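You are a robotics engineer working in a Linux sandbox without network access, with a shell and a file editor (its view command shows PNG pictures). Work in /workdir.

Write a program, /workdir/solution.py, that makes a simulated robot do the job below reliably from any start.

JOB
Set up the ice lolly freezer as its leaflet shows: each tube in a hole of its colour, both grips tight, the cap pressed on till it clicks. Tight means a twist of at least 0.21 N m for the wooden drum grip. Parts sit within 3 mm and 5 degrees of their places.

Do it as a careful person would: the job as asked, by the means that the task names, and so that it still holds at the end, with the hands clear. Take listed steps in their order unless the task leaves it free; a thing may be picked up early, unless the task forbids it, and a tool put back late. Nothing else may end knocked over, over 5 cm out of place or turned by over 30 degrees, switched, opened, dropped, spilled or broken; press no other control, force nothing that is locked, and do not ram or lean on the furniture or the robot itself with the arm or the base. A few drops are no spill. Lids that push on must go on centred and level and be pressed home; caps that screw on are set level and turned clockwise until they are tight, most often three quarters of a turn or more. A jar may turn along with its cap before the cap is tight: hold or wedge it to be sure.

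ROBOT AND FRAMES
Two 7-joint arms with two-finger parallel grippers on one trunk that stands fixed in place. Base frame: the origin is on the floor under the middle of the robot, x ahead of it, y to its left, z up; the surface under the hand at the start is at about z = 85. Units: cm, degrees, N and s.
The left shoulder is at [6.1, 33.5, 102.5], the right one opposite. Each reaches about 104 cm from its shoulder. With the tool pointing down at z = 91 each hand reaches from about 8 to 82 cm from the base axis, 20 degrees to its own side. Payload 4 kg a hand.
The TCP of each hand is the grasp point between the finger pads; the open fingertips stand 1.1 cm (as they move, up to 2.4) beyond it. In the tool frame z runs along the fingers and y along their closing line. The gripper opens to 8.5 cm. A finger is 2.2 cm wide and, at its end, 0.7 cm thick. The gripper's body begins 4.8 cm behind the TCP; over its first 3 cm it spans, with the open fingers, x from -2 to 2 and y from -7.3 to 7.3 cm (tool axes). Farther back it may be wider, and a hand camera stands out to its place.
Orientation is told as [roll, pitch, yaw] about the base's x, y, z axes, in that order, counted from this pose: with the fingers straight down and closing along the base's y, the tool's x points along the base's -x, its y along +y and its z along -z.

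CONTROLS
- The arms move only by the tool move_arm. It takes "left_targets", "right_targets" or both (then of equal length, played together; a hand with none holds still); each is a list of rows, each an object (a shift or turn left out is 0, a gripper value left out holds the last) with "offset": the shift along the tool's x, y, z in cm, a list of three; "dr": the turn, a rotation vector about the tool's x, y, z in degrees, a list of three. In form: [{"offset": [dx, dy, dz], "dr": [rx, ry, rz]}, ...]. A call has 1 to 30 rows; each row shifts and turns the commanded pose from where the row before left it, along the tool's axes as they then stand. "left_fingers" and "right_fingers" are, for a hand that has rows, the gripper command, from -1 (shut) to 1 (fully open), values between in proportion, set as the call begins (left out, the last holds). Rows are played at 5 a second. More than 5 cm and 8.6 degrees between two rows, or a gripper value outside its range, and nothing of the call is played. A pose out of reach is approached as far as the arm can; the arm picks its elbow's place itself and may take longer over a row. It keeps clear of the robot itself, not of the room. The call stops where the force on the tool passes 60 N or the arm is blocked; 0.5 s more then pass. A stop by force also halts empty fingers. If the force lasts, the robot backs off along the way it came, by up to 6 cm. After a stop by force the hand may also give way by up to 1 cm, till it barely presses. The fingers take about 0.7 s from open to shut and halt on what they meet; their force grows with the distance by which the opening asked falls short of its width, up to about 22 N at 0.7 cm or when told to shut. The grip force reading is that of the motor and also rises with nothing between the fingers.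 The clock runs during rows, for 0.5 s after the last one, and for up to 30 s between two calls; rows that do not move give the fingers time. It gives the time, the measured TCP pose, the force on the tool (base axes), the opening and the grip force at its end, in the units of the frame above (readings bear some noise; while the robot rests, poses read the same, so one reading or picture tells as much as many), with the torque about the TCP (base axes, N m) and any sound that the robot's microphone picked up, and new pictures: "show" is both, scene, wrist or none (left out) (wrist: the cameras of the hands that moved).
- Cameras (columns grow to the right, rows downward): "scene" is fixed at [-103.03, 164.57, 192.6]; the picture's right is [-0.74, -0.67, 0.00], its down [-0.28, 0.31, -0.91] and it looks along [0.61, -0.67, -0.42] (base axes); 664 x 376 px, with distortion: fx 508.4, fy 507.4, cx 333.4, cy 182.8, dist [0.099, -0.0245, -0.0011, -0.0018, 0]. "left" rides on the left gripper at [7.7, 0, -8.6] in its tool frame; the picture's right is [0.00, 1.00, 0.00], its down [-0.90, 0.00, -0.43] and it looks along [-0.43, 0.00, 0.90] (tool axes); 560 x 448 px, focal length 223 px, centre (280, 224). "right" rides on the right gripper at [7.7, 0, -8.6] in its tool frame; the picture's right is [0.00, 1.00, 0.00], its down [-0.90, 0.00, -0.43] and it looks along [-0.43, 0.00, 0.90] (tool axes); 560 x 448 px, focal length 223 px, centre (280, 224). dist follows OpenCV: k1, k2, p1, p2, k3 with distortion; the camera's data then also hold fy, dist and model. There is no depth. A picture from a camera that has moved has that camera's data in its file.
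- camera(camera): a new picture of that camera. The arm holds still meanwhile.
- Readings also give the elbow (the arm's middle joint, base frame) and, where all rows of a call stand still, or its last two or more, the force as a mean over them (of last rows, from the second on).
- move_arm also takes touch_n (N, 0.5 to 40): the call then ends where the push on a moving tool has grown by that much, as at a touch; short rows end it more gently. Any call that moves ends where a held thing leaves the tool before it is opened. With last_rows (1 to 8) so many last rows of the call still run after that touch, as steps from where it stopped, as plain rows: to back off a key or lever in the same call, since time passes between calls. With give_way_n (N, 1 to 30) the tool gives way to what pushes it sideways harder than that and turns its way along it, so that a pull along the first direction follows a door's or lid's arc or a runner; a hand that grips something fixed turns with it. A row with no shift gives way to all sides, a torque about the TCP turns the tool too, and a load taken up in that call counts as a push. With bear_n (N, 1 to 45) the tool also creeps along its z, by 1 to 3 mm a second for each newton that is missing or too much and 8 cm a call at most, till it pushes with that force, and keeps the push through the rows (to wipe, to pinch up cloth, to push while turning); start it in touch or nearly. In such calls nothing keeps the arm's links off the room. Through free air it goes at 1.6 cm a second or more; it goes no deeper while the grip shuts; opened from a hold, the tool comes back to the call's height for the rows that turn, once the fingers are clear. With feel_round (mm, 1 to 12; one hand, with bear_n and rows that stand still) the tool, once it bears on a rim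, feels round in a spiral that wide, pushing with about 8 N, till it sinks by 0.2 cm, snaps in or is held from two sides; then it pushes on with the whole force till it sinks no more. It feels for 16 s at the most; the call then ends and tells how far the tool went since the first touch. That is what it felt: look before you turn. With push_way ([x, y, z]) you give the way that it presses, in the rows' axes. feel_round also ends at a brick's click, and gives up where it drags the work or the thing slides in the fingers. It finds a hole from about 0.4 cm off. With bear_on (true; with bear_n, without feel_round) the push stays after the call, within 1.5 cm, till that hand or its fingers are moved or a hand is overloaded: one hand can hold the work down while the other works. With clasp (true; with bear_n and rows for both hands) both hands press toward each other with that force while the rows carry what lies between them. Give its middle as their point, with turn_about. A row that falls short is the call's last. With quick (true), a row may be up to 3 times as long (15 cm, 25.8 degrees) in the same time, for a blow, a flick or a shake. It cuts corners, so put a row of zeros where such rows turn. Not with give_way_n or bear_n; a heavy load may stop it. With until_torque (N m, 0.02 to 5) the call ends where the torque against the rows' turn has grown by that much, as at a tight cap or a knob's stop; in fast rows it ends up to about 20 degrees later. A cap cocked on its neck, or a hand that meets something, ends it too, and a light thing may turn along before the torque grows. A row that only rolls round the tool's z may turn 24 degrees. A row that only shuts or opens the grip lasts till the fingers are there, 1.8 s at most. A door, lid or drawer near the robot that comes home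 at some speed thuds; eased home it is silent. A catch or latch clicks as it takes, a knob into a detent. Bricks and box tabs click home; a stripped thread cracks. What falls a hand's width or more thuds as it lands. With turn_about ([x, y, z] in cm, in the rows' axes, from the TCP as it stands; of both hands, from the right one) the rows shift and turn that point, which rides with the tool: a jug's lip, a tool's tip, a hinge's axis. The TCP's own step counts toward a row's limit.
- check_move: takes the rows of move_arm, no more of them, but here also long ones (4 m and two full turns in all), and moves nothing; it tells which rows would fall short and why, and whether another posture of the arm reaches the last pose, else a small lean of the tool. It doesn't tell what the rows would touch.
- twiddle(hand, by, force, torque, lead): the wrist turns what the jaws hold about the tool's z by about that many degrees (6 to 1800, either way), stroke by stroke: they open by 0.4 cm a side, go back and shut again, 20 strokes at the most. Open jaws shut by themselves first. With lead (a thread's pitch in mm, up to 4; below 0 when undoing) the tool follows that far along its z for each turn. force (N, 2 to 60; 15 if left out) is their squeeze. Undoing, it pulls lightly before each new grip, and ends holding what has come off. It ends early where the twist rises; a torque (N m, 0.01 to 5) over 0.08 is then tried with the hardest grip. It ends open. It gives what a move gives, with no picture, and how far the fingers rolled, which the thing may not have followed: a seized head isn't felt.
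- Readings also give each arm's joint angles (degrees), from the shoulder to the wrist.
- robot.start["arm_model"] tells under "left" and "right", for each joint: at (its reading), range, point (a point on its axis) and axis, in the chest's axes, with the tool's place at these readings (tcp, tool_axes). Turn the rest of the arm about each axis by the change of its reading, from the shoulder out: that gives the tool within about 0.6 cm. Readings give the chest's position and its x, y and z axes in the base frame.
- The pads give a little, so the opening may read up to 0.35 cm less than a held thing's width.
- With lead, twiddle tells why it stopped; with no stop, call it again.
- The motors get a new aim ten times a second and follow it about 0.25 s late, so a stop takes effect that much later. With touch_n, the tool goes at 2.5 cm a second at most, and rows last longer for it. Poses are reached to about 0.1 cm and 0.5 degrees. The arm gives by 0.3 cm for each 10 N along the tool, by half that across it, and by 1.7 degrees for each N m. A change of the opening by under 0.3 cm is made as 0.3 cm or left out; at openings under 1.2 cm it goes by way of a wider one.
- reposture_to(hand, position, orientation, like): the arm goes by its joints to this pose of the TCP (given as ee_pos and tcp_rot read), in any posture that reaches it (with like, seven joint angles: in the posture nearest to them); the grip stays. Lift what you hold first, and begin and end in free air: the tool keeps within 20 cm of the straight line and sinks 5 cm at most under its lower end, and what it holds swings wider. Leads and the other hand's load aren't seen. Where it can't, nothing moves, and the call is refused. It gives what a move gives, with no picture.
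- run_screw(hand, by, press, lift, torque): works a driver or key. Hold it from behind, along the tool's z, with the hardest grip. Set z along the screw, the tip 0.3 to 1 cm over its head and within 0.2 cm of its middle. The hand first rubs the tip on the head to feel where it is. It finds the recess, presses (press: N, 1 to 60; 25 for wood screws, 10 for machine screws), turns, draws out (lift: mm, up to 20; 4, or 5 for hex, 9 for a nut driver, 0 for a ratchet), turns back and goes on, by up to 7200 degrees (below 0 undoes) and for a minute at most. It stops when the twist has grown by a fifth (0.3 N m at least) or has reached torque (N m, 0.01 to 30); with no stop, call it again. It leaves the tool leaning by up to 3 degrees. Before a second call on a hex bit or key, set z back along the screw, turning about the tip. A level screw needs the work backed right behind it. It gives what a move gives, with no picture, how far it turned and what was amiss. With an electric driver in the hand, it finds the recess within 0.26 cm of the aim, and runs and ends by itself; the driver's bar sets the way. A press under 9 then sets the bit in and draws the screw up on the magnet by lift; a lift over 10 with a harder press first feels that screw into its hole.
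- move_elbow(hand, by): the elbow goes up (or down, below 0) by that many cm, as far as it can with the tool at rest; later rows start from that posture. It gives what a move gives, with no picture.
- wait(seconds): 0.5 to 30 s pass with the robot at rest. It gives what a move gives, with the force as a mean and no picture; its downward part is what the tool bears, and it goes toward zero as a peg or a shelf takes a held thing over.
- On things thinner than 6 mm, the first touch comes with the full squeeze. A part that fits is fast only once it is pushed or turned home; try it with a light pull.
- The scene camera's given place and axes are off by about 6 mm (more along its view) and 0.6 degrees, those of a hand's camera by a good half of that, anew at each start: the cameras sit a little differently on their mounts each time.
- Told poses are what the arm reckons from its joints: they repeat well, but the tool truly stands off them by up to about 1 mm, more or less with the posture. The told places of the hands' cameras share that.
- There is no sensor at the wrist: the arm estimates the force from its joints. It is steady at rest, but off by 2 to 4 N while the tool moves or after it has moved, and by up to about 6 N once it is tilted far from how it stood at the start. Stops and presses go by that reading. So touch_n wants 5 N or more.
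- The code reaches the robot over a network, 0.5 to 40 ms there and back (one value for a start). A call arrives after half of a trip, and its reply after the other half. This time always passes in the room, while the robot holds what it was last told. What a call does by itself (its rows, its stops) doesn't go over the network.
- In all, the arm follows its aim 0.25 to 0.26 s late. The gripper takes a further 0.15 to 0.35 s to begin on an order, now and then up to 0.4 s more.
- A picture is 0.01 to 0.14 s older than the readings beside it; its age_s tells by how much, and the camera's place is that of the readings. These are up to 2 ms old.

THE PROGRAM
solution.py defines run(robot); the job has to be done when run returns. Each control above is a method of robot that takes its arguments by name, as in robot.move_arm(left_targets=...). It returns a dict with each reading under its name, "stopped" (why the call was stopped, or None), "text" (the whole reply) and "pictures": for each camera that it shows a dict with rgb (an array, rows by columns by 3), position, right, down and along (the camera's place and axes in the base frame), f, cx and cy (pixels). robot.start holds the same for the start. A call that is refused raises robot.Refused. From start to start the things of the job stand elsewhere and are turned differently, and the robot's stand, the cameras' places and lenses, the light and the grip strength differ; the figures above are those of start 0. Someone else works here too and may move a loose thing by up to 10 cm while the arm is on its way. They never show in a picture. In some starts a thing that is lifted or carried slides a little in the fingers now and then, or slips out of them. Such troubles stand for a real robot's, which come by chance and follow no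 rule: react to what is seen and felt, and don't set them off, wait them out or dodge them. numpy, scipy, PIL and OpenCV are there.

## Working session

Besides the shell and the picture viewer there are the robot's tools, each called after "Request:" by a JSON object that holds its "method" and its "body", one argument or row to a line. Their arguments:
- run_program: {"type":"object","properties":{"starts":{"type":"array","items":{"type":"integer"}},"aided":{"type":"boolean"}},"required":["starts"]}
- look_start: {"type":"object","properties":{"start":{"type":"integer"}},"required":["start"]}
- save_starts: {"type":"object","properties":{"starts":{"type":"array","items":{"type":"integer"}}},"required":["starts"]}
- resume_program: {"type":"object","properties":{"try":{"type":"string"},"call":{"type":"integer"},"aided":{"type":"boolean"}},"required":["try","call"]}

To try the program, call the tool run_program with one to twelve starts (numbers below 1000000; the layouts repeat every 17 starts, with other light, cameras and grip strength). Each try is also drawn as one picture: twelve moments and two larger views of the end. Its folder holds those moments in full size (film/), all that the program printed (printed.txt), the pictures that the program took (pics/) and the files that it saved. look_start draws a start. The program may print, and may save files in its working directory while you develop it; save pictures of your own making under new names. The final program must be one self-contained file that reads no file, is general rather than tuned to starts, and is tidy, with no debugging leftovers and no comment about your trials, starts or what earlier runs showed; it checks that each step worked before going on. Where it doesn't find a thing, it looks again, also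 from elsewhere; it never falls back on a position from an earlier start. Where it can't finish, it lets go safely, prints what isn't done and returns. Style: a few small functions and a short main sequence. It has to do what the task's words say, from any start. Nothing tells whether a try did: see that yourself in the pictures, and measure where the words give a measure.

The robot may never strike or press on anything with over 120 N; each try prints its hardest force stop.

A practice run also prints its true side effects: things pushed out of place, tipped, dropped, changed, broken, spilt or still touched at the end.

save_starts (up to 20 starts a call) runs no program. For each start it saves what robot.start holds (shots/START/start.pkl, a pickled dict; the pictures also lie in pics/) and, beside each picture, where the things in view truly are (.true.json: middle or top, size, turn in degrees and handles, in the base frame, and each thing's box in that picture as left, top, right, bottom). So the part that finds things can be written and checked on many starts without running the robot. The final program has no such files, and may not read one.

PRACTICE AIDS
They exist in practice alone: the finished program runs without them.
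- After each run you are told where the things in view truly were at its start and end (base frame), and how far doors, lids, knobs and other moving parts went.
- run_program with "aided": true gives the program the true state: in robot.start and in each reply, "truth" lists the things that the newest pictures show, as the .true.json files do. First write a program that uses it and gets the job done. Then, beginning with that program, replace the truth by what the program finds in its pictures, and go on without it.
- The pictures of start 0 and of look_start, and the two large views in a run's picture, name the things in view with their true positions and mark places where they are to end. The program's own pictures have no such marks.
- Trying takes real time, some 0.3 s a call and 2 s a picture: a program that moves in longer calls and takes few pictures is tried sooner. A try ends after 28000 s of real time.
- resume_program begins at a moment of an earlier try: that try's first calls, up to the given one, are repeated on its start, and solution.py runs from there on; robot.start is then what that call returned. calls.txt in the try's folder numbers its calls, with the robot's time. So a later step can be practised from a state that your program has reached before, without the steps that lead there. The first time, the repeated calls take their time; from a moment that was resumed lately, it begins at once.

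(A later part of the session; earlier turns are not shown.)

```bash
cd /workdir; cat src/c_vision.py
```

```text
# ------------------------------------------------------------------ seeing

HUES = {'red': (3, 11), 'orange': (24, 6), 'green': (120, 45), 'brown': (21, 5), 'yellow': (46, 8), 'blue': (208, 25),
        'red ring': (-3, 7), 'orange ring': (21, 7), 'green ring': (120, 45)}       # degrees: middle and spread


def likeness(rgb, colour):
    """How well pixels match a part's colour, from 0 to 1."""
    hue, saturation, value = np.moveaxis(cv2.cvtColor(rgb.clip(0, 1), cv2.COLOR_RGB2HSV), -1, 0)
    if colour == 'dark':
        return np.clip((0.55 - value) / 0.25, 0, 1)
    if colour in ('white', 'steel'):
        return np.clip((0.42 - saturation) / 0.15, 0, 1) * np.clip(value / 0.15 - 1, colour == 'steel', 1)
    middle, spread = HUES[colour]
    off = (hue - middle + 180) % 360 - 180
    return np.exp(-0.5 * (off / spread) ** 2) * np.clip(saturation / 0.1 - 1, 0, 1) * np.clip(value / 0.06 - 1, 0, 1)


class Picture:
    """A white-balanced picture of a hand camera, with the camera's pose."""

    def __init__(self, raw, mount, opening=8.5):
        self.told = pose(raw['position'], np.stack([raw['right'], raw['down'], raw['along']], -1))
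        self.focus, self.centre = raw['f'], np.array([raw['cx'], raw['cy']])
        self.mount = mount            # the camera's correction, shared by all its pictures
        self.opening = opening
        rgb = raw['rgb'].astype(np.float32) / 255
        top = rgb.max(-1)
        grey = rgb[(top > 0.27) & (top < 0.96) & (rgb.min(-1) > 0.75 * top)]
        self.rgb = rgb / np.median(grey / grey.mean(1, keepdims=True), 0) if len(grey) > 500 else rgb

    @property
    def pose(self):
        return self.told @ self.mount

    @property
    def eye(self):
        return self.pose[:3, 3]

    def project(self, points):
        camera = self.pose
        local = (points - camera[:3, 3]) @ camera[:3, :3]
        return self.centre + self.focus * local[..., :2] / np.maximum(local[..., 2:], 1e-3)

    def shows(self, points):
        """Whether points lie in the picture and not behind the fingers."""
        u, v = np.moveaxis((self.project(points) - self.centre) / self.focus, -1, 0)
        depth = (points - self.eye) @ self.pose[:3, 2]
        between = (v < 0.7) & (abs(u) * np.minimum(depth, 13.7) < self.opening / 2 + 0.35)
        return (abs(u) < 1.23) & (v > -0.98) & ((v < 0.1) | between)

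    def sample(self, pixels):
        return cv2.remap(self.rgb, pixels.astype(np.float32), None, cv2.INTER_CUBIC)


def silhouette(kind, eye):
    """Points, tangents and normals of the turned body's outline as seen from eye, in its own axes."""
    corners = np.array(kind.profile, float)
    knots = np.vstack([np.linspace(a, b, int(abs(b - a)[0] / 0.25) + 1, endpoint=False)
                       for a, b in zip(corners, corners[1:])] + [corners[-1]])
    out = heading(np.arange(0, 360, 7.5))
    grid = knots[:, :1, None] * UP + knots[:, 1:, None] * out
    along, around = unit(np.diff(grid, axis=0)), np.cross(UP, out) + 0 * grid[1:]
    normals, middles = np.cross(around, along), (grid[1:] + grid[:-1]) / 2
    facing = dot(normals, eye - middles)
    side = (facing > 0) & ((np.roll(facing, 1, 1) <= 0) | (np.roll(facing, -1, 1) <= 0))
    rim = (facing[1:] > 0) != (facing[:-1] > 0)
    points = np.vstack([middles[side], grid[1:-1][rim]])
    rays = eye - points
    sticks = [np.linspace((low, r), (high, 0.6 * r), 8) for _, _, low, high, _, _, r in kind.extras]
    knots = np.vstack([knots, *sticks])
    reach = (knots[:, :1] - points[:, 2]) / (rays[:, 2] + 1e-9)
    passing = norm(points[:, :2] + reach[..., None] * rays[:, :2])
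    alike = (knots[:, :1] >= kind.painted) == (points[:, 2] >= kind.painted)      # no edge shows against these
    seen = ~(((reach > 0) | alike) & (passing < knots[:, 1:] - 0.03)).any(0)
    return (points[seen], np.vstack([along[side], around[1:][rim]])[seen],
            np.vstack([normals[side], (normals[1:] + normals[:-1])[rim]])[seen])


def outline(thing, eye):
    """Points, tangents, outward normals and colours of the edges that should show from eye."""
    kind, eye = thing.kind, apply(inverse(thing.pose), eye[None])[0]
    parts = [(points, np.cross(UP, normals), normals, np.full(len(points), colour))
             for points, normals, colour in kind.lines if not kind.colour or unit(eye - points[0])[2] > 0.4]
    if kind.colour:
        points, tangents, normals = silhouette(kind, eye)
        parts.append((points, tangents, normals, np.where(points[:, 2] >= kind.painted, kind.colour, None)))
    points, tangents, normals, colours = map(np.concatenate, zip(*parts))
    points, tangents, normals, colours = (a[points[:, 2] >= thing.sunk] for a in (points, tangents, normals, colours))
    axes = thing.pose[:3, :3].T
    return apply(thing.pose, points), tangents @ axes, normals @ axes, colours


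def evidence(thing, picture, reach):
    """For each outline point: the picture's normal there, the offset of the best edge and its weight."""
    points, tangents, normals, colours = outline(thing, picture.eye)
    pixels = picture.project(points)
    shown = picture.shows(points)
    if shown.sum() < max(len(points) / 2, 8):
        return None
    points, tangents, normals, colours, pixels = (a[shown] for a in (points, tangents, normals, colours, pixels))
    along = unit(picture.project(points + 0.01 * tangents) - pixels)
    across = along[:, ::-1] * [1, -1]
    across *= np.sign(dot(across, picture.project(points + 0.01 * normals) - pixels))[:, None]
    width = max(0.9, reach * picture.focus / norm(points - picture.eye).mean())
    steps = 0.5 * np.arange(-int(4 * width) - 5, int(4 * width) + 6)
    line = pixels[:, None] + steps[:, None] * across[:, None]
    left, right = picture.sample(line + 0.7 * along[:, None]), picture.sample(line - 0.7 * along[:, None])
    strip = (left + right) / 2
    jump = norm(strip[:, 5:-3] - strip[:, 3:-5])
    skew = norm(left - right)[:, 4:-4]
    weight = jump ** 2 / (jump ** 2 + 2 * skew ** 2 + 0.03 ** 2 + (0.25 * jump.max(1, keepdims=True)) ** 2)
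    for colour in set(colours) - {None}:
        like = likeness(strip[colours == colour], colour)
        within = np.maximum(like, np.pad(like, ((0, 0), (3, 0)), 'edge')[:, :-3])
        weight[colours == colour] *= (0.1 + 0.9 * within[:, :-8]) * (1 - 0.4 * like[:, 8:])
    before, middle, after = jump[:, :-2], jump[:, 1:-1], jump[:, 2:]
    offset = steps[5:-5] + 0.25 * (after - before) / np.maximum(2 * middle - before - after, 1e-6)
    weight = weight[:, 1:-1] * ((middle >= before) & (middle > after)) * np.exp(-0.5 * (offset / width) ** 2)
    best = np.arange(len(points)), weight.argmax(1)
    return points, across, offset[best] * (weight[best] > 0), weight[best]


def markings(thing, picture):
    """How well a thing shows its colour and, if it lies, the paint or sticks that tell its head, from 0 to 1."""
    kind, axis = thing.kind, thing.pose[:3, 2]
    across = unit(np.cross(picture.eye - thing.middle, axis))
    match = 0.4 if kind in TUBES and sleeve_colour(thing, picture) != kind.colour else 1
    if thing.lying and kind.extras:
        heights = kind.length + np.linspace(1, 3.5, 6)[:, None, None]
        rgb = picture.sample(picture.project(thing.point(heights) + np.linspace(-1.8, 1.8, 19)[:, None] * across))
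        match = min(1, 0.3 + 6 * norm(np.diff(rgb.mean(0), axis=0)).mean())
    elif thing.lying and kind.painted:
        for colour, low, high in (('steel', 0, kind.painted), (kind.colour, kind.painted, kind.length)):
            heights = np.linspace(low + 0.4, high - 0.4, 12)[None, :, None]
            points = thing.point(heights) + kind.radius(heights) * np.cross(axis, across)
            match *= min(1, 0.2 + 1.6 * likeness(picture.sample(picture.project(points)), colour).mean())
    return match


def sleeve_colour(tube, picture):
    """The colour that a tube's sleeve shows. Faces that are lit from above look redder."""
    axis = tube.pose[:3, 2]
    across = unit(np.cross(picture.eye - tube.middle, axis))
    arc = 1.2 * heading(np.linspace(-40, 40, 5))[:, :2] @ [np.cross(axis, across), across]
    rgb = picture.sample(picture.project(tube.point(np.linspace(9.1, 10.6, 6)[:, None, None]) + arc))
    hue = np.median((cv2.cvtColor(rgb.clip(0, 1), cv2.COLOR_RGB2HSV)[..., 0] + 90) % 360 - 90)
    return 'red' if hue < 11 + 6 * axis[2] ** 2 else 'orange' if hue < 55 else 'green'


def support(thing, pictures, reach=0):
    """How well the better half of the pictures bear out the thing's outline, from 0 to 1."""
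    scores = []
    for picture in pictures:
        if found := evidence(thing, picture, reach):
            _, across, _, weight = found
            sides = np.clip(across @ heading(np.arange(0, 360, 60))[:, :2].T, 0, 1) ** 4 + 1e-3
            scores.append(np.exp(np.log(weight @ sides / sides.sum(0) + 0.02).mean()) * markings(thing, picture))
    scores.sort(reverse=True)
    count = max(min(len(pictures), 2), (len(scores) + 1) // 2)
    return sum(scores[:count]) / count


def fit(thing, pictures, spread, axes=np.eye(3), reaches=(0.4, 0.3, 0.2, 0.1, 0, 0)):
    """Move the thing onto its edges in the pictures.

    spread tells how far it may be off: three shifts and three turns (rad) about the given axes,
    and, where the camera's mount is to be found too, six more for that.
    """
    spread = np.r_[spread, np.zeros(12 - len(spread))]
    thing, total = replace(thing), np.zeros(12)
    for reach in reaches:
        pivot = pose(thing.middle, axes)
        normal, pull = np.eye(12), -total
        for picture in pictures:
            if not (found := evidence(thing, picture, reach)):
                continue
            points, across, offset, weight = found
            moves = []
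            for about, sign in ((pivot, 1), (picture.pose, -1)):
                moves += [sign * axis + 0 * points for axis in about[:3, :3].T]
                moves += [sign * np.cross(axis, points - about[:3, 3]) for axis in about[:3, :3].T]
            slope = dot(picture.project(points + 1e-3 * np.array(moves)) - picture.project(points), across).T
            slope *= 1e3 * spread
            normal += slope.T * weight @ slope
            pull += slope.T * weight @ offset
        step = np.linalg.solve(normal, pull)
        total += step
        thing.pose = pivot @ nudge((step * spread)[:6]) @ inverse(pivot) @ thing.pose
        pictures[0].mount[:] = pictures[0].mount @ nudge((step * spread)[6:])
    thing.score = support(thing, pictures)
    return thing


def doubled(vectors):
    """Plane vectors with their angle doubled, so that opposite ones agree."""
    x, y = vectors[..., 0], vectors[..., 1]
    return np.stack([x * x - y * y, 2 * x * y], -1)


def level_maps(pictures, grid, colours):
    """What the pictures show on a level grid of points: the edges' direction, and each colour."""
    total, count = 0, 0
    for picture in pictures:
        rgb, shown = picture.sample(picture.project(grid)), picture.shows(grid)[..., None]
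        slopes = np.stack(np.gradient(rgb, axis=(0, 1)), -1)
        edges = doubled(slopes).sum(2) / ((slopes ** 2).sum((2, 3))[..., None] + 0.035 ** 2)
        total += shown * np.dstack([edges] + [likeness(rgb, colour) for colour in colours])
        count += shown
    return (total / np.maximum(count, 1.5)).astype(np.float32)


def resting(kind, floor, lying):
    """The pose of a kind that stands or lies at the origin, on a floor of that height."""
    if not lying:
        return pose((0, 0, floor + kind.lift))
    (s0, r0), (s1, r1) = kind.rests_on
    rest = turn(Y, 90 - np.degrees(np.arctan2(r1 - r0, s1 - s0)))
    return pose((-kind.length / 2, 0, floor + r0 - s0 * rest[2, 2])) @ rest


def guesses(kind, rest, pictures, area, count, cell=0.18):
    """The shifts and turns of a resting pose, within an area (two corners), that look most like the kind."""
    model = Thing(kind, rest)
    points, _, normals, colours = outline(model, rest[:3, 3] + 1e3 * UP + 1e-3)
    level = model.middle[2] if model.lying else points[:, 2].max()
    near = abs(points[:, 2] - level) < 1.6
    points, normals, colours = points[near, :2], unit(normals[near, :2]), colours[near]
    names, size = sorted(set(colours) - {None}), norm(points).max()
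    half = int(size / cell) + 5
    x, y = (np.arange(low - half * cell, high + half * cell, cell) for low, high in zip(*area))
    maps = level_maps(pictures, np.stack(np.meshgrid(x, y, level, indexing='ij'), -1)[:, :, 0], names)

    def match(channels, places, values):
        stamp = np.zeros((2 * half + 1, 2 * half + 1, values.shape[1]), np.float32)
        np.add.at(stamp, tuple(np.round(places / cell + half).astype(int).T), values)
        return cv2.matchTemplate(channels, cv2.GaussianBlur(stamp, (0, 0), 0.7), cv2.TM_CCORR)

    yaws, responses = np.arange(0, 360, 45 / size) if size > 3 else [0], []
    for yaw in yaws:
        p, n = (a @ turn(UP, yaw)[:2, :2].T for a in (points, normals))
        responses.append(match(maps[..., :2], p, doubled(n) / len(p)))
        if names:
            paint = (colours[:, None] == names) / (colours != None).sum()
            contrast = match(maps[..., 2:], np.vstack([p - 0.4 * n, p + 0.5 * n]), np.vstack([paint, -paint]))
            responses[-1] *= 0.2 + contrast.clip(0, 0.5)
    best, which = np.max(responses, 0), np.argmax(responses, 0)
    peaks = sorted(np.argwhere(best == cv2.dilate(best, np.ones((11, 11)))), key=lambda at: -best[tuple(at)])
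    return [Thing(kind, pose((x[i + half], y[j + half], 0)) @ turn(UP, yaws[which[i, j]]) @ rest, best[i, j])
            for i, j in peaks[:count]]


STANDING, LYING = (1, 1, 0.5, 0, 0, 0.1), (1, 1, 0.5, 0.03, 0.03, 0.2)       # spreads for fit
MOUNT = (0.3, 0.3, 0.4, 0.006, 0.006, 0.006)
FROM_AFAR = (0.7, 0.5, 0.3, 0.2, 0.1, 0, 0)       # reaches for a fit that starts far off
SURE, LIKELY = 0.33, 0.25        # scores to act on: for a thing that is searched for, and one that is expected
FAINT = 0.16                     # under this score a thing is not there


def find(kinds, pictures, area, rests, count=14, least=SURE):
    """The things of these kinds in an area, the surest first. rests: pairs of a floor and whether they lie on it."""
    found = []
    for kind, (floor, lying) in product(kinds, rests):
        if lying and not kind.rests_on:
            continue
        for guess in guesses(kind, resting(kind, floor, lying), pictures, area, count):
            flipped = pose(guess.middle) @ turn(UP, 180) @ pose(-guess.middle) @ guess.pose
            for start in [guess] + lying * [replace(guess, pose=flipped)]:
                if support(start, pictures, 0.3) > 0.7 * least:
                    thing = fit(start, pictures, LYING if lying else STANDING)
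                    if thing.score > least and abs(thing.middle - start.middle)[2] < (0.7 if kind.colour else 2):
                        found.append(thing)
    kept = []
    for thing in sorted(found, key=lambda thing: -thing.score):
        if not any(overlap(thing, other) for other in kept):
            kept.append(thing)
    return kept


def overlap(one, other):
    """Whether the axes of two things run so near each other that only one of them can be real."""
    a, b = (thing.point(np.linspace(1, thing.kind.length - 1, 12)[:, None]) for thing in (one, other))
    return norm(a[:, None] - b).min() < 0.6 * (one.kind.girth + other.kind.girth)
```

```bash
cd /workdir; cat src/d_arm.py
```

```text
# ------------------------------------------------------------------ the arms

CAMERA = np.array([7.7, 0, -8.6])         # in the tool's axes
UPPER_ARM, FOREARM, WRIST = 42.1, 31.4, 31
FREE_AIR = 109            # above this height the hand may swing
DETOURS = ((4, 0), (8, 0), (11, 0), (4, 7), (8, 7), (11, 7), (14, 7),
           (8, 14), (14, 14), (20, 22))   # up, and in toward the shoulder


def finger_tips(opening):
    """How far the fingertips stand beyond the TCP."""
    return np.interp(opening, (3, 5, 7, 8.5), (2.4, 2.15, 1.7, 1.1))


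def hand_balls(opening):
    """Balls (x, y, z, radius) that fill the gripper, its camera and the wrist, in the tool's axes."""
    tips, half = finger_tips(opening), opening / 2
    side = [(x, half + 0.35, tips - 0.35, 0.36) for x in (-0.75, 0, 0.75)]
    side += [(x, half + 0.6, tips - back, 0.62) for x in (-0.5, 0.5) for back in (1.2, 2.1, 3)]
    side += [(x, y, z, r) for x in (-0.45, 0.45) for y, z, r in (
        (half + 1.8, tips - 4.8, 1.2), (0.6 * half + 3.1, -4.8, 1.5), (0.3 * half + 4.5, -7.5, 1.55))]
    side += [(x, y, -5.8, 1.15) for x in (-1.1, 1.1) for y in (0.75, 2.5)] + [(0, 1.8, -7, 2.1), (8.2, 1, -10.3, 1.8)]
    middle = [(5, 0, -12.5, 2), (0, 0, -12, 3.9), (0, 0, -20, 6), (0, 0, -29, 5.5)]
    return np.vstack([side, np.multiply(side, (1, -1, 1, 1)), middle])


def skin(thing):
    """Balls of no size all over a thing."""
    out = heading(np.arange(0, 360, 30))
    points = [(x, y, z) + np.sign(out.round(3)) * (long, wide, 0) + radius * out
              for x, y, low, high, long, wide, radius in thing.kind.blocks for z in np.r_[low:high:2.5, high]]
    return np.pad(apply(thing.pose, np.vstack(points)), ((0, 0), (0, 1)))


def gaps(tools, balls, things):
    """For each block of the things and each tool pose, the gap to the balls that ride with the tool."""
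    result = []
    for thing in things:
        x, y, z = np.moveaxis(apply(inverse(thing.pose) @ tools, balls[:, :3]), -1, 0)
        for x0, y0, low, high, long, wide, radius in thing.kind.blocks:
            aside = np.hypot((abs(x - x0) - long).clip(0), (abs(y - y0) - wide).clip(0)) - radius
            above = np.maximum(low - z, z - high)
            gap = np.hypot(aside.clip(0), above.clip(0)) + np.maximum(aside, above).clip(max=0)
            result.append((gap - balls[:, 3]).min(-1))
    return np.array(result)


def crowding(tools, balls, things):
    """A cost that grows as the hand comes near things, without end where it would touch one."""
    gap = gaps(tools, balls, things)
    return np.where(gap > 0.2, np.exp(-gap.clip(0) / 0.45), np.inf).sum(0)


def angle_about(axis, a, b):
    return np.degrees(np.arctan2(dot(np.cross(a, b), axis), dot(a, b)))


class Arm:
    """One arm: where it is, what it holds, and its moves."""

    def __init__(self, robot, side, things):
        self.robot, self.side, self.things = robot, side, things
        self.sign = 1 if side == 'left' else -1
        self.shoulder = np.array([6.1, 33.5 * self.sign, 102.5])
        self.home = frame((35, 56 * self.sign, 120), -UP, X)
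        self.mount = np.eye(4)
        self.held = None          # a Thing whose pose is in the tool's axes
        self.by_waist = False
        self.other, self.found = None, []
        self.tried = []           # tool poses at which it has reached for loose things
        self.read(robot.start)
        self.aim, self.opening = self.pose, self.width

    def read(self, reply):
        self.reply = reply
        axes = Rotation.from_euler('xyz', reply[self.side + '_tcp_rot'], degrees=True).as_matrix() @ DOWN
        self.pose = pose(reply[self.side + '_ee_pos'], axes)
        self.joints = np.array(reply[self.side + '_joint angles'])
        self.width = reply[self.side + '_gripper_width']

    def call(self, control, **arguments):
        """Run a control; tell why it stopped early, if it did."""
        self.read(getattr(self.robot, control)(**arguments))
        if self.reply['stopped']:
            self.aim = self.pose
        if self.held and self.width < self.opening - 0.8:
            name, self.held, self.opening = self.held.kind.name, None, self.width
            raise Trouble(f'the {name} has left the fingers')
        return self.reply['stopped']

    def rows(self, rows, **options):
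        return self.call('move_arm', **{self.side + '_targets': rows}, **options)

    def fingers(self, opening):
        self.rows([{}], **{self.side + '_fingers': float(np.clip(opening / 4.25 - 1, -1, 1))})
        self.opening = self.width

    def picture(self):
        self.rows([{}])
        self.aim = self.pose
        return Picture(self.robot.camera(camera=self.side)['pictures'][self.side], self.mount, self.width)

    def posture(self, tools):
        """The joint angles that reach tool poses with the elbow up, without the third, which is 0 then."""
        z = tools[..., :3, 2]
        span = tools[..., :3, 3] - WRIST * z - self.shoulder
        distance, hinge = norm(span, keepdims=True), unit(np.cross(UP, span))
        cosine = ((UPPER_ARM ** 2 + distance ** 2 - FOREARM ** 2) / (2 * UPPER_ARM * distance)).clip(-1, 1)
        upper = cosine * unit(span) + np.sqrt(1 - cosine ** 2) * np.cross(unit(span), hinge)
        fore = unit(span - UPPER_ARM * upper)
        bend = unit(np.cross(fore, z))
        return np.stack([angle_about(UP, Y, hinge), angle_about(hinge, UP, upper), angle_about(hinge, upper, fore),
                         angle_about(fore, hinge, bend), angle_about(bend, fore, z),
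                         angle_about(z, -bend, tools[..., :3, 1])], -1)

    def tool_at(self, postures):
        result = pose(self.shoulder)
        for axis, angle, length in zip((UP, Y, Y, UP, Y, UP), postures.T, (0, UPPER_ARM, FOREARM, 0, WRIST, 0)):
            result = result @ turn(axis, angle) @ pose(length * UP)
        return result @ turn(UP, 180)

    def strain(self, tools):
        """A cost that grows near the joints' limits, without end beyond them."""
        joints = self.posture(tools)
        room = np.minimum(joints - (-120, -100, 24, -150, 12, -168), (120, 100, 140, 150, 113, 168) - joints)
        return np.where(room > 0, 0.3 * np.exp(-room.clip(0) / 8), np.inf).sum(-1)

    def obstacles(self, parked=False):
        """All that the hand has to keep clear of, the other arm's hand and shoulder included."""
        other = self.other
        hand = Kind('hand', extras=[(x, y, z - r, z + r, 0, 0, r) for x, y, z, r in hand_balls(other.opening)])
        return self.things + [Thing(hand, other.home if parked else other.pose), Thing(SHOULDER, pose(other.shoulder))]

    def ways(self, ends):
        """Lists of tool poses that lead from one end to the other: direct, lifted, or with the arm leant back."""
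        inward = unit((self.shoulder - ends[:, :3, 3]) * (1, 1, 0))
        raised = [pose(rise * UP + pull * inward) @ ends for rise, pull in DETOURS]
        raised += [self.tool_at(self.posture(ends) - (0, back, 0, 0, 0, 0)) for back in (8, 16, 24)]
        ways = [[]] + [stops for first, last in raised for stops in ([last], [first], [first, last])]
        return [way for way in (np.array(stops + [ends[1]]) for stops in ways) if np.isfinite(self.strain(way)).all()]

    def route(self, goal):
        """Postures to go by, so that hand and load keep clear, the more so the farther they are from the ends."""
        balls = np.vstack([hand_balls(self.opening)] + ([skin(self.held)] if self.held else []))
        ends, obstacles = np.array([self.aim, goal]), self.obstacles() + ([self.other.load] if self.other.held else [])
        at_ends = gaps(ends, balls, obstacles)[:, None] - 0.25
        start = self.posture(self.aim)
        start[-1] += 360 * round((self.sign * self.joints[-1] - start[-1]) / 360)
        least, best = np.inf, None
        for way in self.ways(ends):
            chain = np.vstack([start, self.posture(way)])
            path = self.tool_at(np.linspace(chain[:-1], chain[1:], 40).reshape(-1, 6))
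            gap, far = gaps(path, balls, obstacles), norm(path[:, None, :3, 3] - ends[:, :3, 3])
            needed = (at_ends + 0.02 * far).min(-1).clip(max=0.8)
            wanted = (at_ends + 0.2 * far).min(-1).clip(max=3)
            lack = (wanted - gap).max()
            if lack < least - 0.1 and (gap > needed).all() and path[:, 2, 3].min() > ends[:, 2, 3].min() - 3:
                least, best = lack, chain
            if least < 0.1:
                break
        if best is None:
            raise Trouble('there is no clear way for the hand')
        return best

    def follow(self, path, touch=None):
        """Play tool poses as rows; tell whether a touch ended it."""
        rows = [{'offset': shift.tolist(), 'dr': spin.tolist()}
                for shift, spin in zip(*strides(np.concatenate([[self.aim], path])))]
        for first in range(0, len(rows), 30):
            if stopped := self.rows(rows[first:first + 30], **({'touch_n': touch} if touch else {})):
                if touch:
                    return True
                raise Trouble(f'the arm was stopped: {stopped}')
        self.aim = path[-1]
        if norm((self.pose - self.aim)[:3, 3]) > (1.5 if touch else 0.8):
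            self.aim = self.pose
            raise Trouble('the hand fell short')
        return False

    def raise_elbow(self):
        """Bring the arm back toward the posture that moves are planned in, if it has drifted from it."""
        _, lean, twist, *_ = self.joints
        if abs(twist) > 60 and lean < 15:
            if self.pose[2, 3] > FREE_AIR and not self.held:
                like = np.insert(self.posture(self.pose) * (-self.sign, 1, 1, self.sign, 1, self.sign), 2, 0)
                with suppress(self.robot.Refused):
                    self.call('reposture_to', hand=self.side, position=list(self.reply[self.side + '_ee_pos']),
                              orientation=list(self.reply[self.side + '_tcp_rot']), like=like.tolist())
                self.aim = self.pose
        elif abs(twist) > 20:
            self.call('move_elbow', hand=self.side, by=25)

    def fly(self, goal):
        """Go through free air to a tool pose, the joints turning evenly."""
        self.raise_elbow()
        chain = self.route(goal)
        for start, end in zip(chain, chain[1:]):
            shifts, spins = strides(self.tool_at(np.linspace(start, end, 21)))
            count = int(20 * max(norm(shifts).max() / 4, norm(spins).max() / 7.5)) + 1
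            self.follow(self.tool_at(np.linspace(start, end, count + 1)[1:]))

    def slide(self, goal, step=2.0, touch=None):
        """Go straight to a tool pose, step cm a row; tell whether a touch ended it."""
        (shift,), (spin,) = strides(np.array([self.aim, goal]))
        shares = np.linspace(0, 1, int(max(norm(shift) / step, norm(spin) / 4)) + 2)[1:]
        return self.follow(self.aim @ pose(np.outer(shares, shift)) @ turn(spin, shares), touch)

    def shift(self, offset, step=2.0, touch=None):
        return self.slide(pose(offset) @ self.aim, step, touch)

    @property
    def load(self):
        """The held thing, in the base frame."""
        return replace(self.held, pose=self.pose @ self.held.pose)

    @property
    def parked(self):
        return norm((self.pose - self.home)[:3, 3]) < 1

    def park(self):
        if not self.parked:
            self.fly(self.home)

    def bearing(self, point):
        return angle_about(UP, X, point - self.shoulder)

    def look(self, target, distance, lean=0, facing=0):
        """A picture of a point from above, with the camera on the hand's side given by facing if it can be."""
        self.other.park()
        tilts, turns = np.mgrid[0:55:5, -180:180:15].reshape(2, -1)
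        z = unit(np.tan(np.radians(tilts))[:, None] * unit((target - self.shoulder) * (1, 1, 0)) + lean - UP)
        tools = frame(target - distance * z, z, heading(facing + turns)) @ pose(-CAMERA)
        cost = 0.03 * tilts + 0.01 * abs(turns) + self.strain(tools)
        cost += crowding(tools, hand_balls(self.opening) + (0, 0, 0, 1.5), self.obstacles())
        if np.isinf(cost.min()):
            raise Trouble('a place cannot be looked at')
        self.fly(tools[cost.argmin()])
        return self.picture()
```

```bash
cd /workdir; cat src/e_handling.py
```

```text
# ------------------------------------------------------------------ taking and placing

FINGER = 1.1              # half a finger's width
SLACK = 1.1               # the fingers open this much wider than what they take or let go of
HOVER = 12.5              # the hand comes down on a loose thing, and lifts it, by this much
HANDOVER = np.array([38, 0, 118])


@dataclass
class Seat:
    """Where a kind belongs: its pose in the axes of a base, and how far it is sunk into that."""
    kind: Kind
    base: Thing
    place: np.ndarray
    depth: float

    @property
    def pose(self):
        return self.base.pose @ self.place

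    @property
    def hover(self):
        """How high over the seat the thing is clear of the base."""
        return max(self.depth, -self.place[2, 3]) + 3


@dataclass
class Grasp:
    hold: np.ndarray          # the thing's pose in the tool's axes
    width: float
    cost: float = 0
    by_waist: bool = False    # held so, it cannot be put in; the other hand has to take it over
    drag: float = 0           # it is first drawn this far along its axis, out from under something


def grasps(kind, lying):
    """The ways to take a kind: by its head, the hand leaning more or less, or by its waist if it lies."""
    def hold(height, lean, depth, width):
        return pose((0, 0, finger_tips(width) - depth)) @ turn(Y, 180 - lean) @ pose(-height * UP)

    def deepest(height, lean, dip=0):
        """How far the fingertips may pass the axis of the lying thing and keep off the floor."""
        cos, sin, _ = abs(heading(lean))
        return (Thing(kind, resting(kind, 0, True)).point(height)[2] - 0.3 - dip - FINGER * cos) / sin

    def by_head(tips, lean, cost):
        cos, sin, _ = abs(heading(lean))
        depth, width = min(FINGER, deepest(tips, lean)) if lying else 0.5, 2 * kind.radius(tips + 0.5)
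        return Grasp(hold(tips + depth * cos + FINGER * sin, lean, depth, width), width, cost)

    def by_waist(height, lean, roll, cost):
        width = 2 * kind.radius(height)
        depth = min(1.5, deepest(height, lean, (width + SLACK + 0.7) / 2 * abs(heading(roll)[1])))
        return Grasp(hold(height, lean, depth, width) @ turn(UP, roll), width, cost if depth > 0.25 else np.inf, True)

    if kind is PLATE:
        level = by_head(kind.tips[0], 0, 0)
        return [replace(level, hold=level.hold @ turn(UP, spin)) for spin in range(0, 180, 15)]
    if not lying:
        return [by_head(tips, lean, 0.03 * abs(lean) + 0.3 * rank)
                for rank, tips in enumerate(kind.tips) for lean in (0, 10, -10, 20, -20, 30, -30)]
    leans = (90, -90, 105, -105, -75, 120, -120, 135, -135)
    waists = [by_waist(height, lean, roll, 0.02 * abs(abs(lean) - 90) + 0.06 * abs(roll) + 0.25 * rank)
              for (rank, height), lean, roll in product(enumerate(kind.waists), leans, (0, 15, -15))]
    return (waists + [by_head(kind.tips[0], lean, 0.04 * abs(lean)) for lean in (45, -45, 60, -60)]
            + [replace(grasp, cost=grasp.cost + 4, drag=drag) for grasp, drag in product(waists, (-3.5, 3.5))])


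def way_off(thing, tools):
    """The direction in which the hand comes to a thing and leaves: along its own axis, unless the thing stands."""
    return UP + 0 * tools[..., :3, 2] if thing.pose[2, 2] > 0.95 else -tools[..., :3, 2]


def best_turn(arm, thing, grasp, distance, obstacles, view=None):
    """The cost of the best tool pose round a thing, coming from a distance, and that pose's turn.

    The camera should be on the side toward view, where that point is given.
    """
    on_floor = thing.lying and not arm.other.held
    spins = np.arange(0, 360, 180 if thing.kind is PLATE or on_floor else 15)
    tools = thing.pose @ turn(UP, spins) @ inverse(grasp.hold)
    path = pose(np.multiply.outer((0, 0.12, 0.25, 0.45, 0.7, 1), distance * way_off(thing, tools))) @ tools
    side = -0.01 * X if view is None else 0.02 * (view - thing.middle) * (1, 1, 0)
    cost = arm.strain(path).max(0) + norm(side) - tools[:, :3, 0] @ side
    cost += sum(abs(tools - tool).max((1, 2)) < 0.6 for tool in arm.tried)
    balls = hand_balls(grasp.width + SLACK)
    if on_floor:
        way_out = pose(grasp.drag * thing.pose[:3, 2]) @ path[2:]
        cost += np.where(gaps(way_out, skin(Thing(thing.kind, grasp.hold)), obstacles).min((0, 1)) > 0, 0, np.inf)
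        path = np.concatenate([path, way_out]) if grasp.drag else path
    free = np.isfinite(cost)
    if free.any():
        cost[free] += crowding(path[:, free], balls, obstacles).max(0)
    return cost.min(), turn(UP, spins[cost.argmin()])


def seat_turn(arm, seat, grasp):
    return best_turn(arm, Thing(seat.kind, seat.pose), grasp, seat.hover, arm.things, seat.base.middle)


def plan(arms, things, seat):
    """The best arm, thing, grasp and turn to take one of the things so that it can reach the seat, if any."""
    best, choice = np.inf, None
    for arm, lying in product(arms, {thing.lying and not arms[0].other.held for thing in things}):
        handed_on = lying and min(grasp.cost + seat_turn(arm.other, seat, grasp)[0]
                                  for grasp in grasps(seat.kind, False))
        for grasp in grasps(seat.kind, lying):
            onward = handed_on + 2 * (arm.side == 'left') if grasp.by_waist else seat_turn(arm, seat, grasp)[0]
            onward += grasp.cost + 0.15 * arm.parked
            for thing in things:
                if (thing.lying == lying or arm.other.held) and onward < best:
                    obstacles = [other for other in arm.obstacles(parked=not arm.other.held) if other is not thing]
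                    cost, spin = best_turn(arm, thing, grasp, HOVER, obstacles)
                    if onward + cost < best:
                        best, choice = onward + cost, (arm, thing, grasp, spin)
    return choice


@contextmanager
def retreat(arm, way, tool):
    """After trouble among things, the hand draws back along a way, as far as a tool pose."""
    try:
        yield
    except Trouble:
        arm.shift((tool - arm.aim)[:3, 3] @ way * way)
        raise


def take(arm, thing, grasp, spin):
    """Come up to the thing, finding it anew at two stops, shut the fingers on it, and lift it if it is loose."""
    def tool(distance):
        there = thing.pose @ spin @ inverse(grasp.hold)
        return pose(distance * way_off(thing, there)) @ there

    loose, tilt = thing in arm.things, 0.01 * (thing.pose[2, 2] < 0.999)
    spread = (1, 1, 0.1, tilt, tilt, 0.2) if loose else (0.15, 0.15, 0.15, 0.02, 0.02, 0.02)
    arm.tried += loose * [tool(0)]
    arm.fly(tool(HOVER))
    arm.fingers(grasp.width + SLACK)
    pictures = []
    with retreat(arm, way_off(thing, arm.aim), arm.aim):
        for distance in (4, 0):
            pictures.append(arm.picture())
            seen = fit(thing, pictures, spread)
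            if support(seen, pictures[-1:]) < LIKELY:
                thing.score = 0
                raise Trouble(f'the {thing.kind.name} is not where it was')
            thing.pose = seen.pose
            arm.slide(tool(distance), *((2.0, None) if distance else (0.5, 8)))
            if norm((arm.aim - tool(distance))[:3, 3]) > 0.6:
                raise Trouble(f'the fingers met something on the way to the {thing.kind.name}')
        arm.fingers(0)
        if abs(arm.width - grasp.width) > 0.4:
            arm.fingers(grasp.width + SLACK)
            raise Trouble(f'the fingers did not shut on the {thing.kind.name}')
        arm.held, arm.by_waist = Thing(thing.kind, inverse(arm.pose) @ thing.pose @ spin), grasp.by_waist
        arm.held.pose[1, 3] = 0
        if loose:
            arm.things.remove(thing)
            if grasp.drag:
                thing.pose = thing.pose @ pose(grasp.drag * UP)
                arm.slide(tool(1.5), 0.3, touch=10)
            arm.slide(tool(HOVER))


def check_hold(arm, picture):
    """Find how the held thing sits in the fingers now: it may have slid or swung between the pads. Gives the score."""
    def slid(sag, swing):
        pads = pose((0, 0, finger_tips(arm.opening) - FINGER))
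        moved = pose(-sag * UP) @ arm.pose @ pads @ turn(Y, swing) @ inverse(pads) @ arm.held.pose
        return replace(arm.held, pose=moved)

    def best_of(sags, swings, count):
        starts = [slid(sag, swing) for sag, swing in product(sags, swings)]
        starts.sort(key=lambda start: -support(start, [picture], 0.15))
        return max((fit(start, [picture], (0.15, 0.02, 0.3, 0.003, 0.03, 0.03), arm.pose[:3, :3], (0.15, 0.1, 0, 0))
                    for start in starts[:count]), key=lambda thing: thing.score)

    best = best_of([0], [0], 1)
    for margin, swings in ((0.06, (0, 4, -4, 9, -9)), (0.12, range(-60, 61, 4))):
        other = best_of((0, 0.4, 0.8, 1.2, 1.7), swings, 3)
        if other.score > max(best.score + margin, LIKELY):
            best = other
    if best.score > LIKELY:
        arm.held.pose = inverse(arm.pose) @ best.pose
    return best.score


def let_go(arm, way):
    arm.held = None
    arm.fingers(arm.opening + SLACK)
    arm.shift(way)


def hand_over(giver, seat):
    """The other hand takes by its head what the giver holds by its waist."""
    taker, axis = giver.other, giver.held.pose[:3, 2]
    rise = 90 - np.degrees(np.arccos(-axis[2])) / 2
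    head = heading(rise) @ np.array([-giver.sign * Y, UP, X])
    shown = frame(HANDOVER, head, X) @ pose(-seat.kind.length / 2 * UP)
    tools = shown @ turn(UP, np.array([0, 180])) @ turn(UP, 90) @ inverse(giver.held.pose)
    giver.fly(tools[tools[:, 2, 2].argmin()])
    check_hold(giver, giver.picture())
    if not (choice := plan([taker], [giver.load], seat)):
        raise Trouble(f'the other hand cannot take the {seat.kind.name} over')
    take(*choice)
    away = -giver.pose[:3, 2]
    let_go(giver, 9 * unit(away - (away @ head) * head))
    giver.park()
    return taker


def lower(arm, goal, depth):
    """Sink the held thing gently to the tool's goal; tell how far short of it a touch stopped it."""
    for height, step in ((depth + 0.5, 0.5), (max(depth - 1, 0.6), 0.15), (0.6, 0.5), (-0.15, 0.1)):
        drop = (arm.aim - goal)[2, 3] - height
        if drop > 0.05 and arm.shift(-drop * UP, step, touch=6):
            break
    return (arm.pose - goal)[2, 3]


def close_up(plate, picture, in_front=()):
    """The plate as a close picture has it, going by the rings that are in view."""
    def in_view(points):
        ray = np.pad(np.linspace(picture.eye, points.mean(0), 40), ((0, 0), (0, 1)))
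        return picture.shows(points).mean() > 0.5 and (gaps(np.eye(4), ray, in_front) > 0.3).all()

    rings = tuple(line for line in PLATE.lines if in_view(apply(plate.pose, line[0])))
    if len(rings) < 2:
        return plate
    seen = fit(replace(plate, kind=replace(PLATE, lines=rings)), [picture], (0.5, 0.5, 0.03, 0, 0, 0.02))
    if seen.score < LIKELY:
        raise Trouble('the plate is not where it was')
    return replace(seen, kind=PLATE)


def insert(arm, seat):
    """Bring the held thing over its seat, look at both again, sink it in and let go.

    Gives the seat as it was seen, and two pictures of it from the way out.
    """
    arm.other.park()
    for _ in range(3):
        cost, spin = seat_turn(arm, seat, Grasp(arm.held.pose, arm.opening))
        if np.isinf(cost):
            raise Trouble(f'the hand cannot bring the {seat.kind.name} to its place')
        arm.fly(pose(seat.hover * UP) @ seat.pose @ spin @ inverse(arm.held.pose))
        picture = arm.picture()
        if check_hold(arm, picture) < FAINT and seat.base.kind is not TABLE:
            raise Trouble(f'the {seat.kind.name} has slid in the fingers')
        if norm((arm.load.pose - seat.pose @ spin)[:3, 2]) < 0.1:
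            break
    if seat.base.kind is PLATE:
        seat = replace(seat, base=close_up(seat.base, picture, [arm.load]))
    goal = seat.pose @ spin @ inverse(arm.held.pose)
    with retreat(arm, UP, pose(seat.hover * UP) @ goal):
        arm.slide(pose((seat.hover - 2.5) * UP) @ goal, 1)
        if lower(arm, goal, seat.depth) > 0.45 and seat.base.kind is not TABLE:
            arm.rows([{}] * 2, bear_n=7, feel_round=4, push_way=(-UP @ arm.pose[:3, :3]).tolist())
            arm.aim = arm.pose
            if lower(arm, goal, seat.depth) > 0.45:
                raise Trouble(f'the {seat.kind.name} does not go in')
    let_go(arm, 4 * UP)
    pictures = [arm.picture()]
    arm.slide(pose(max(seat.hover, 7) * UP) @ goal)
    return seat, pictures + [arm.picture()]
```

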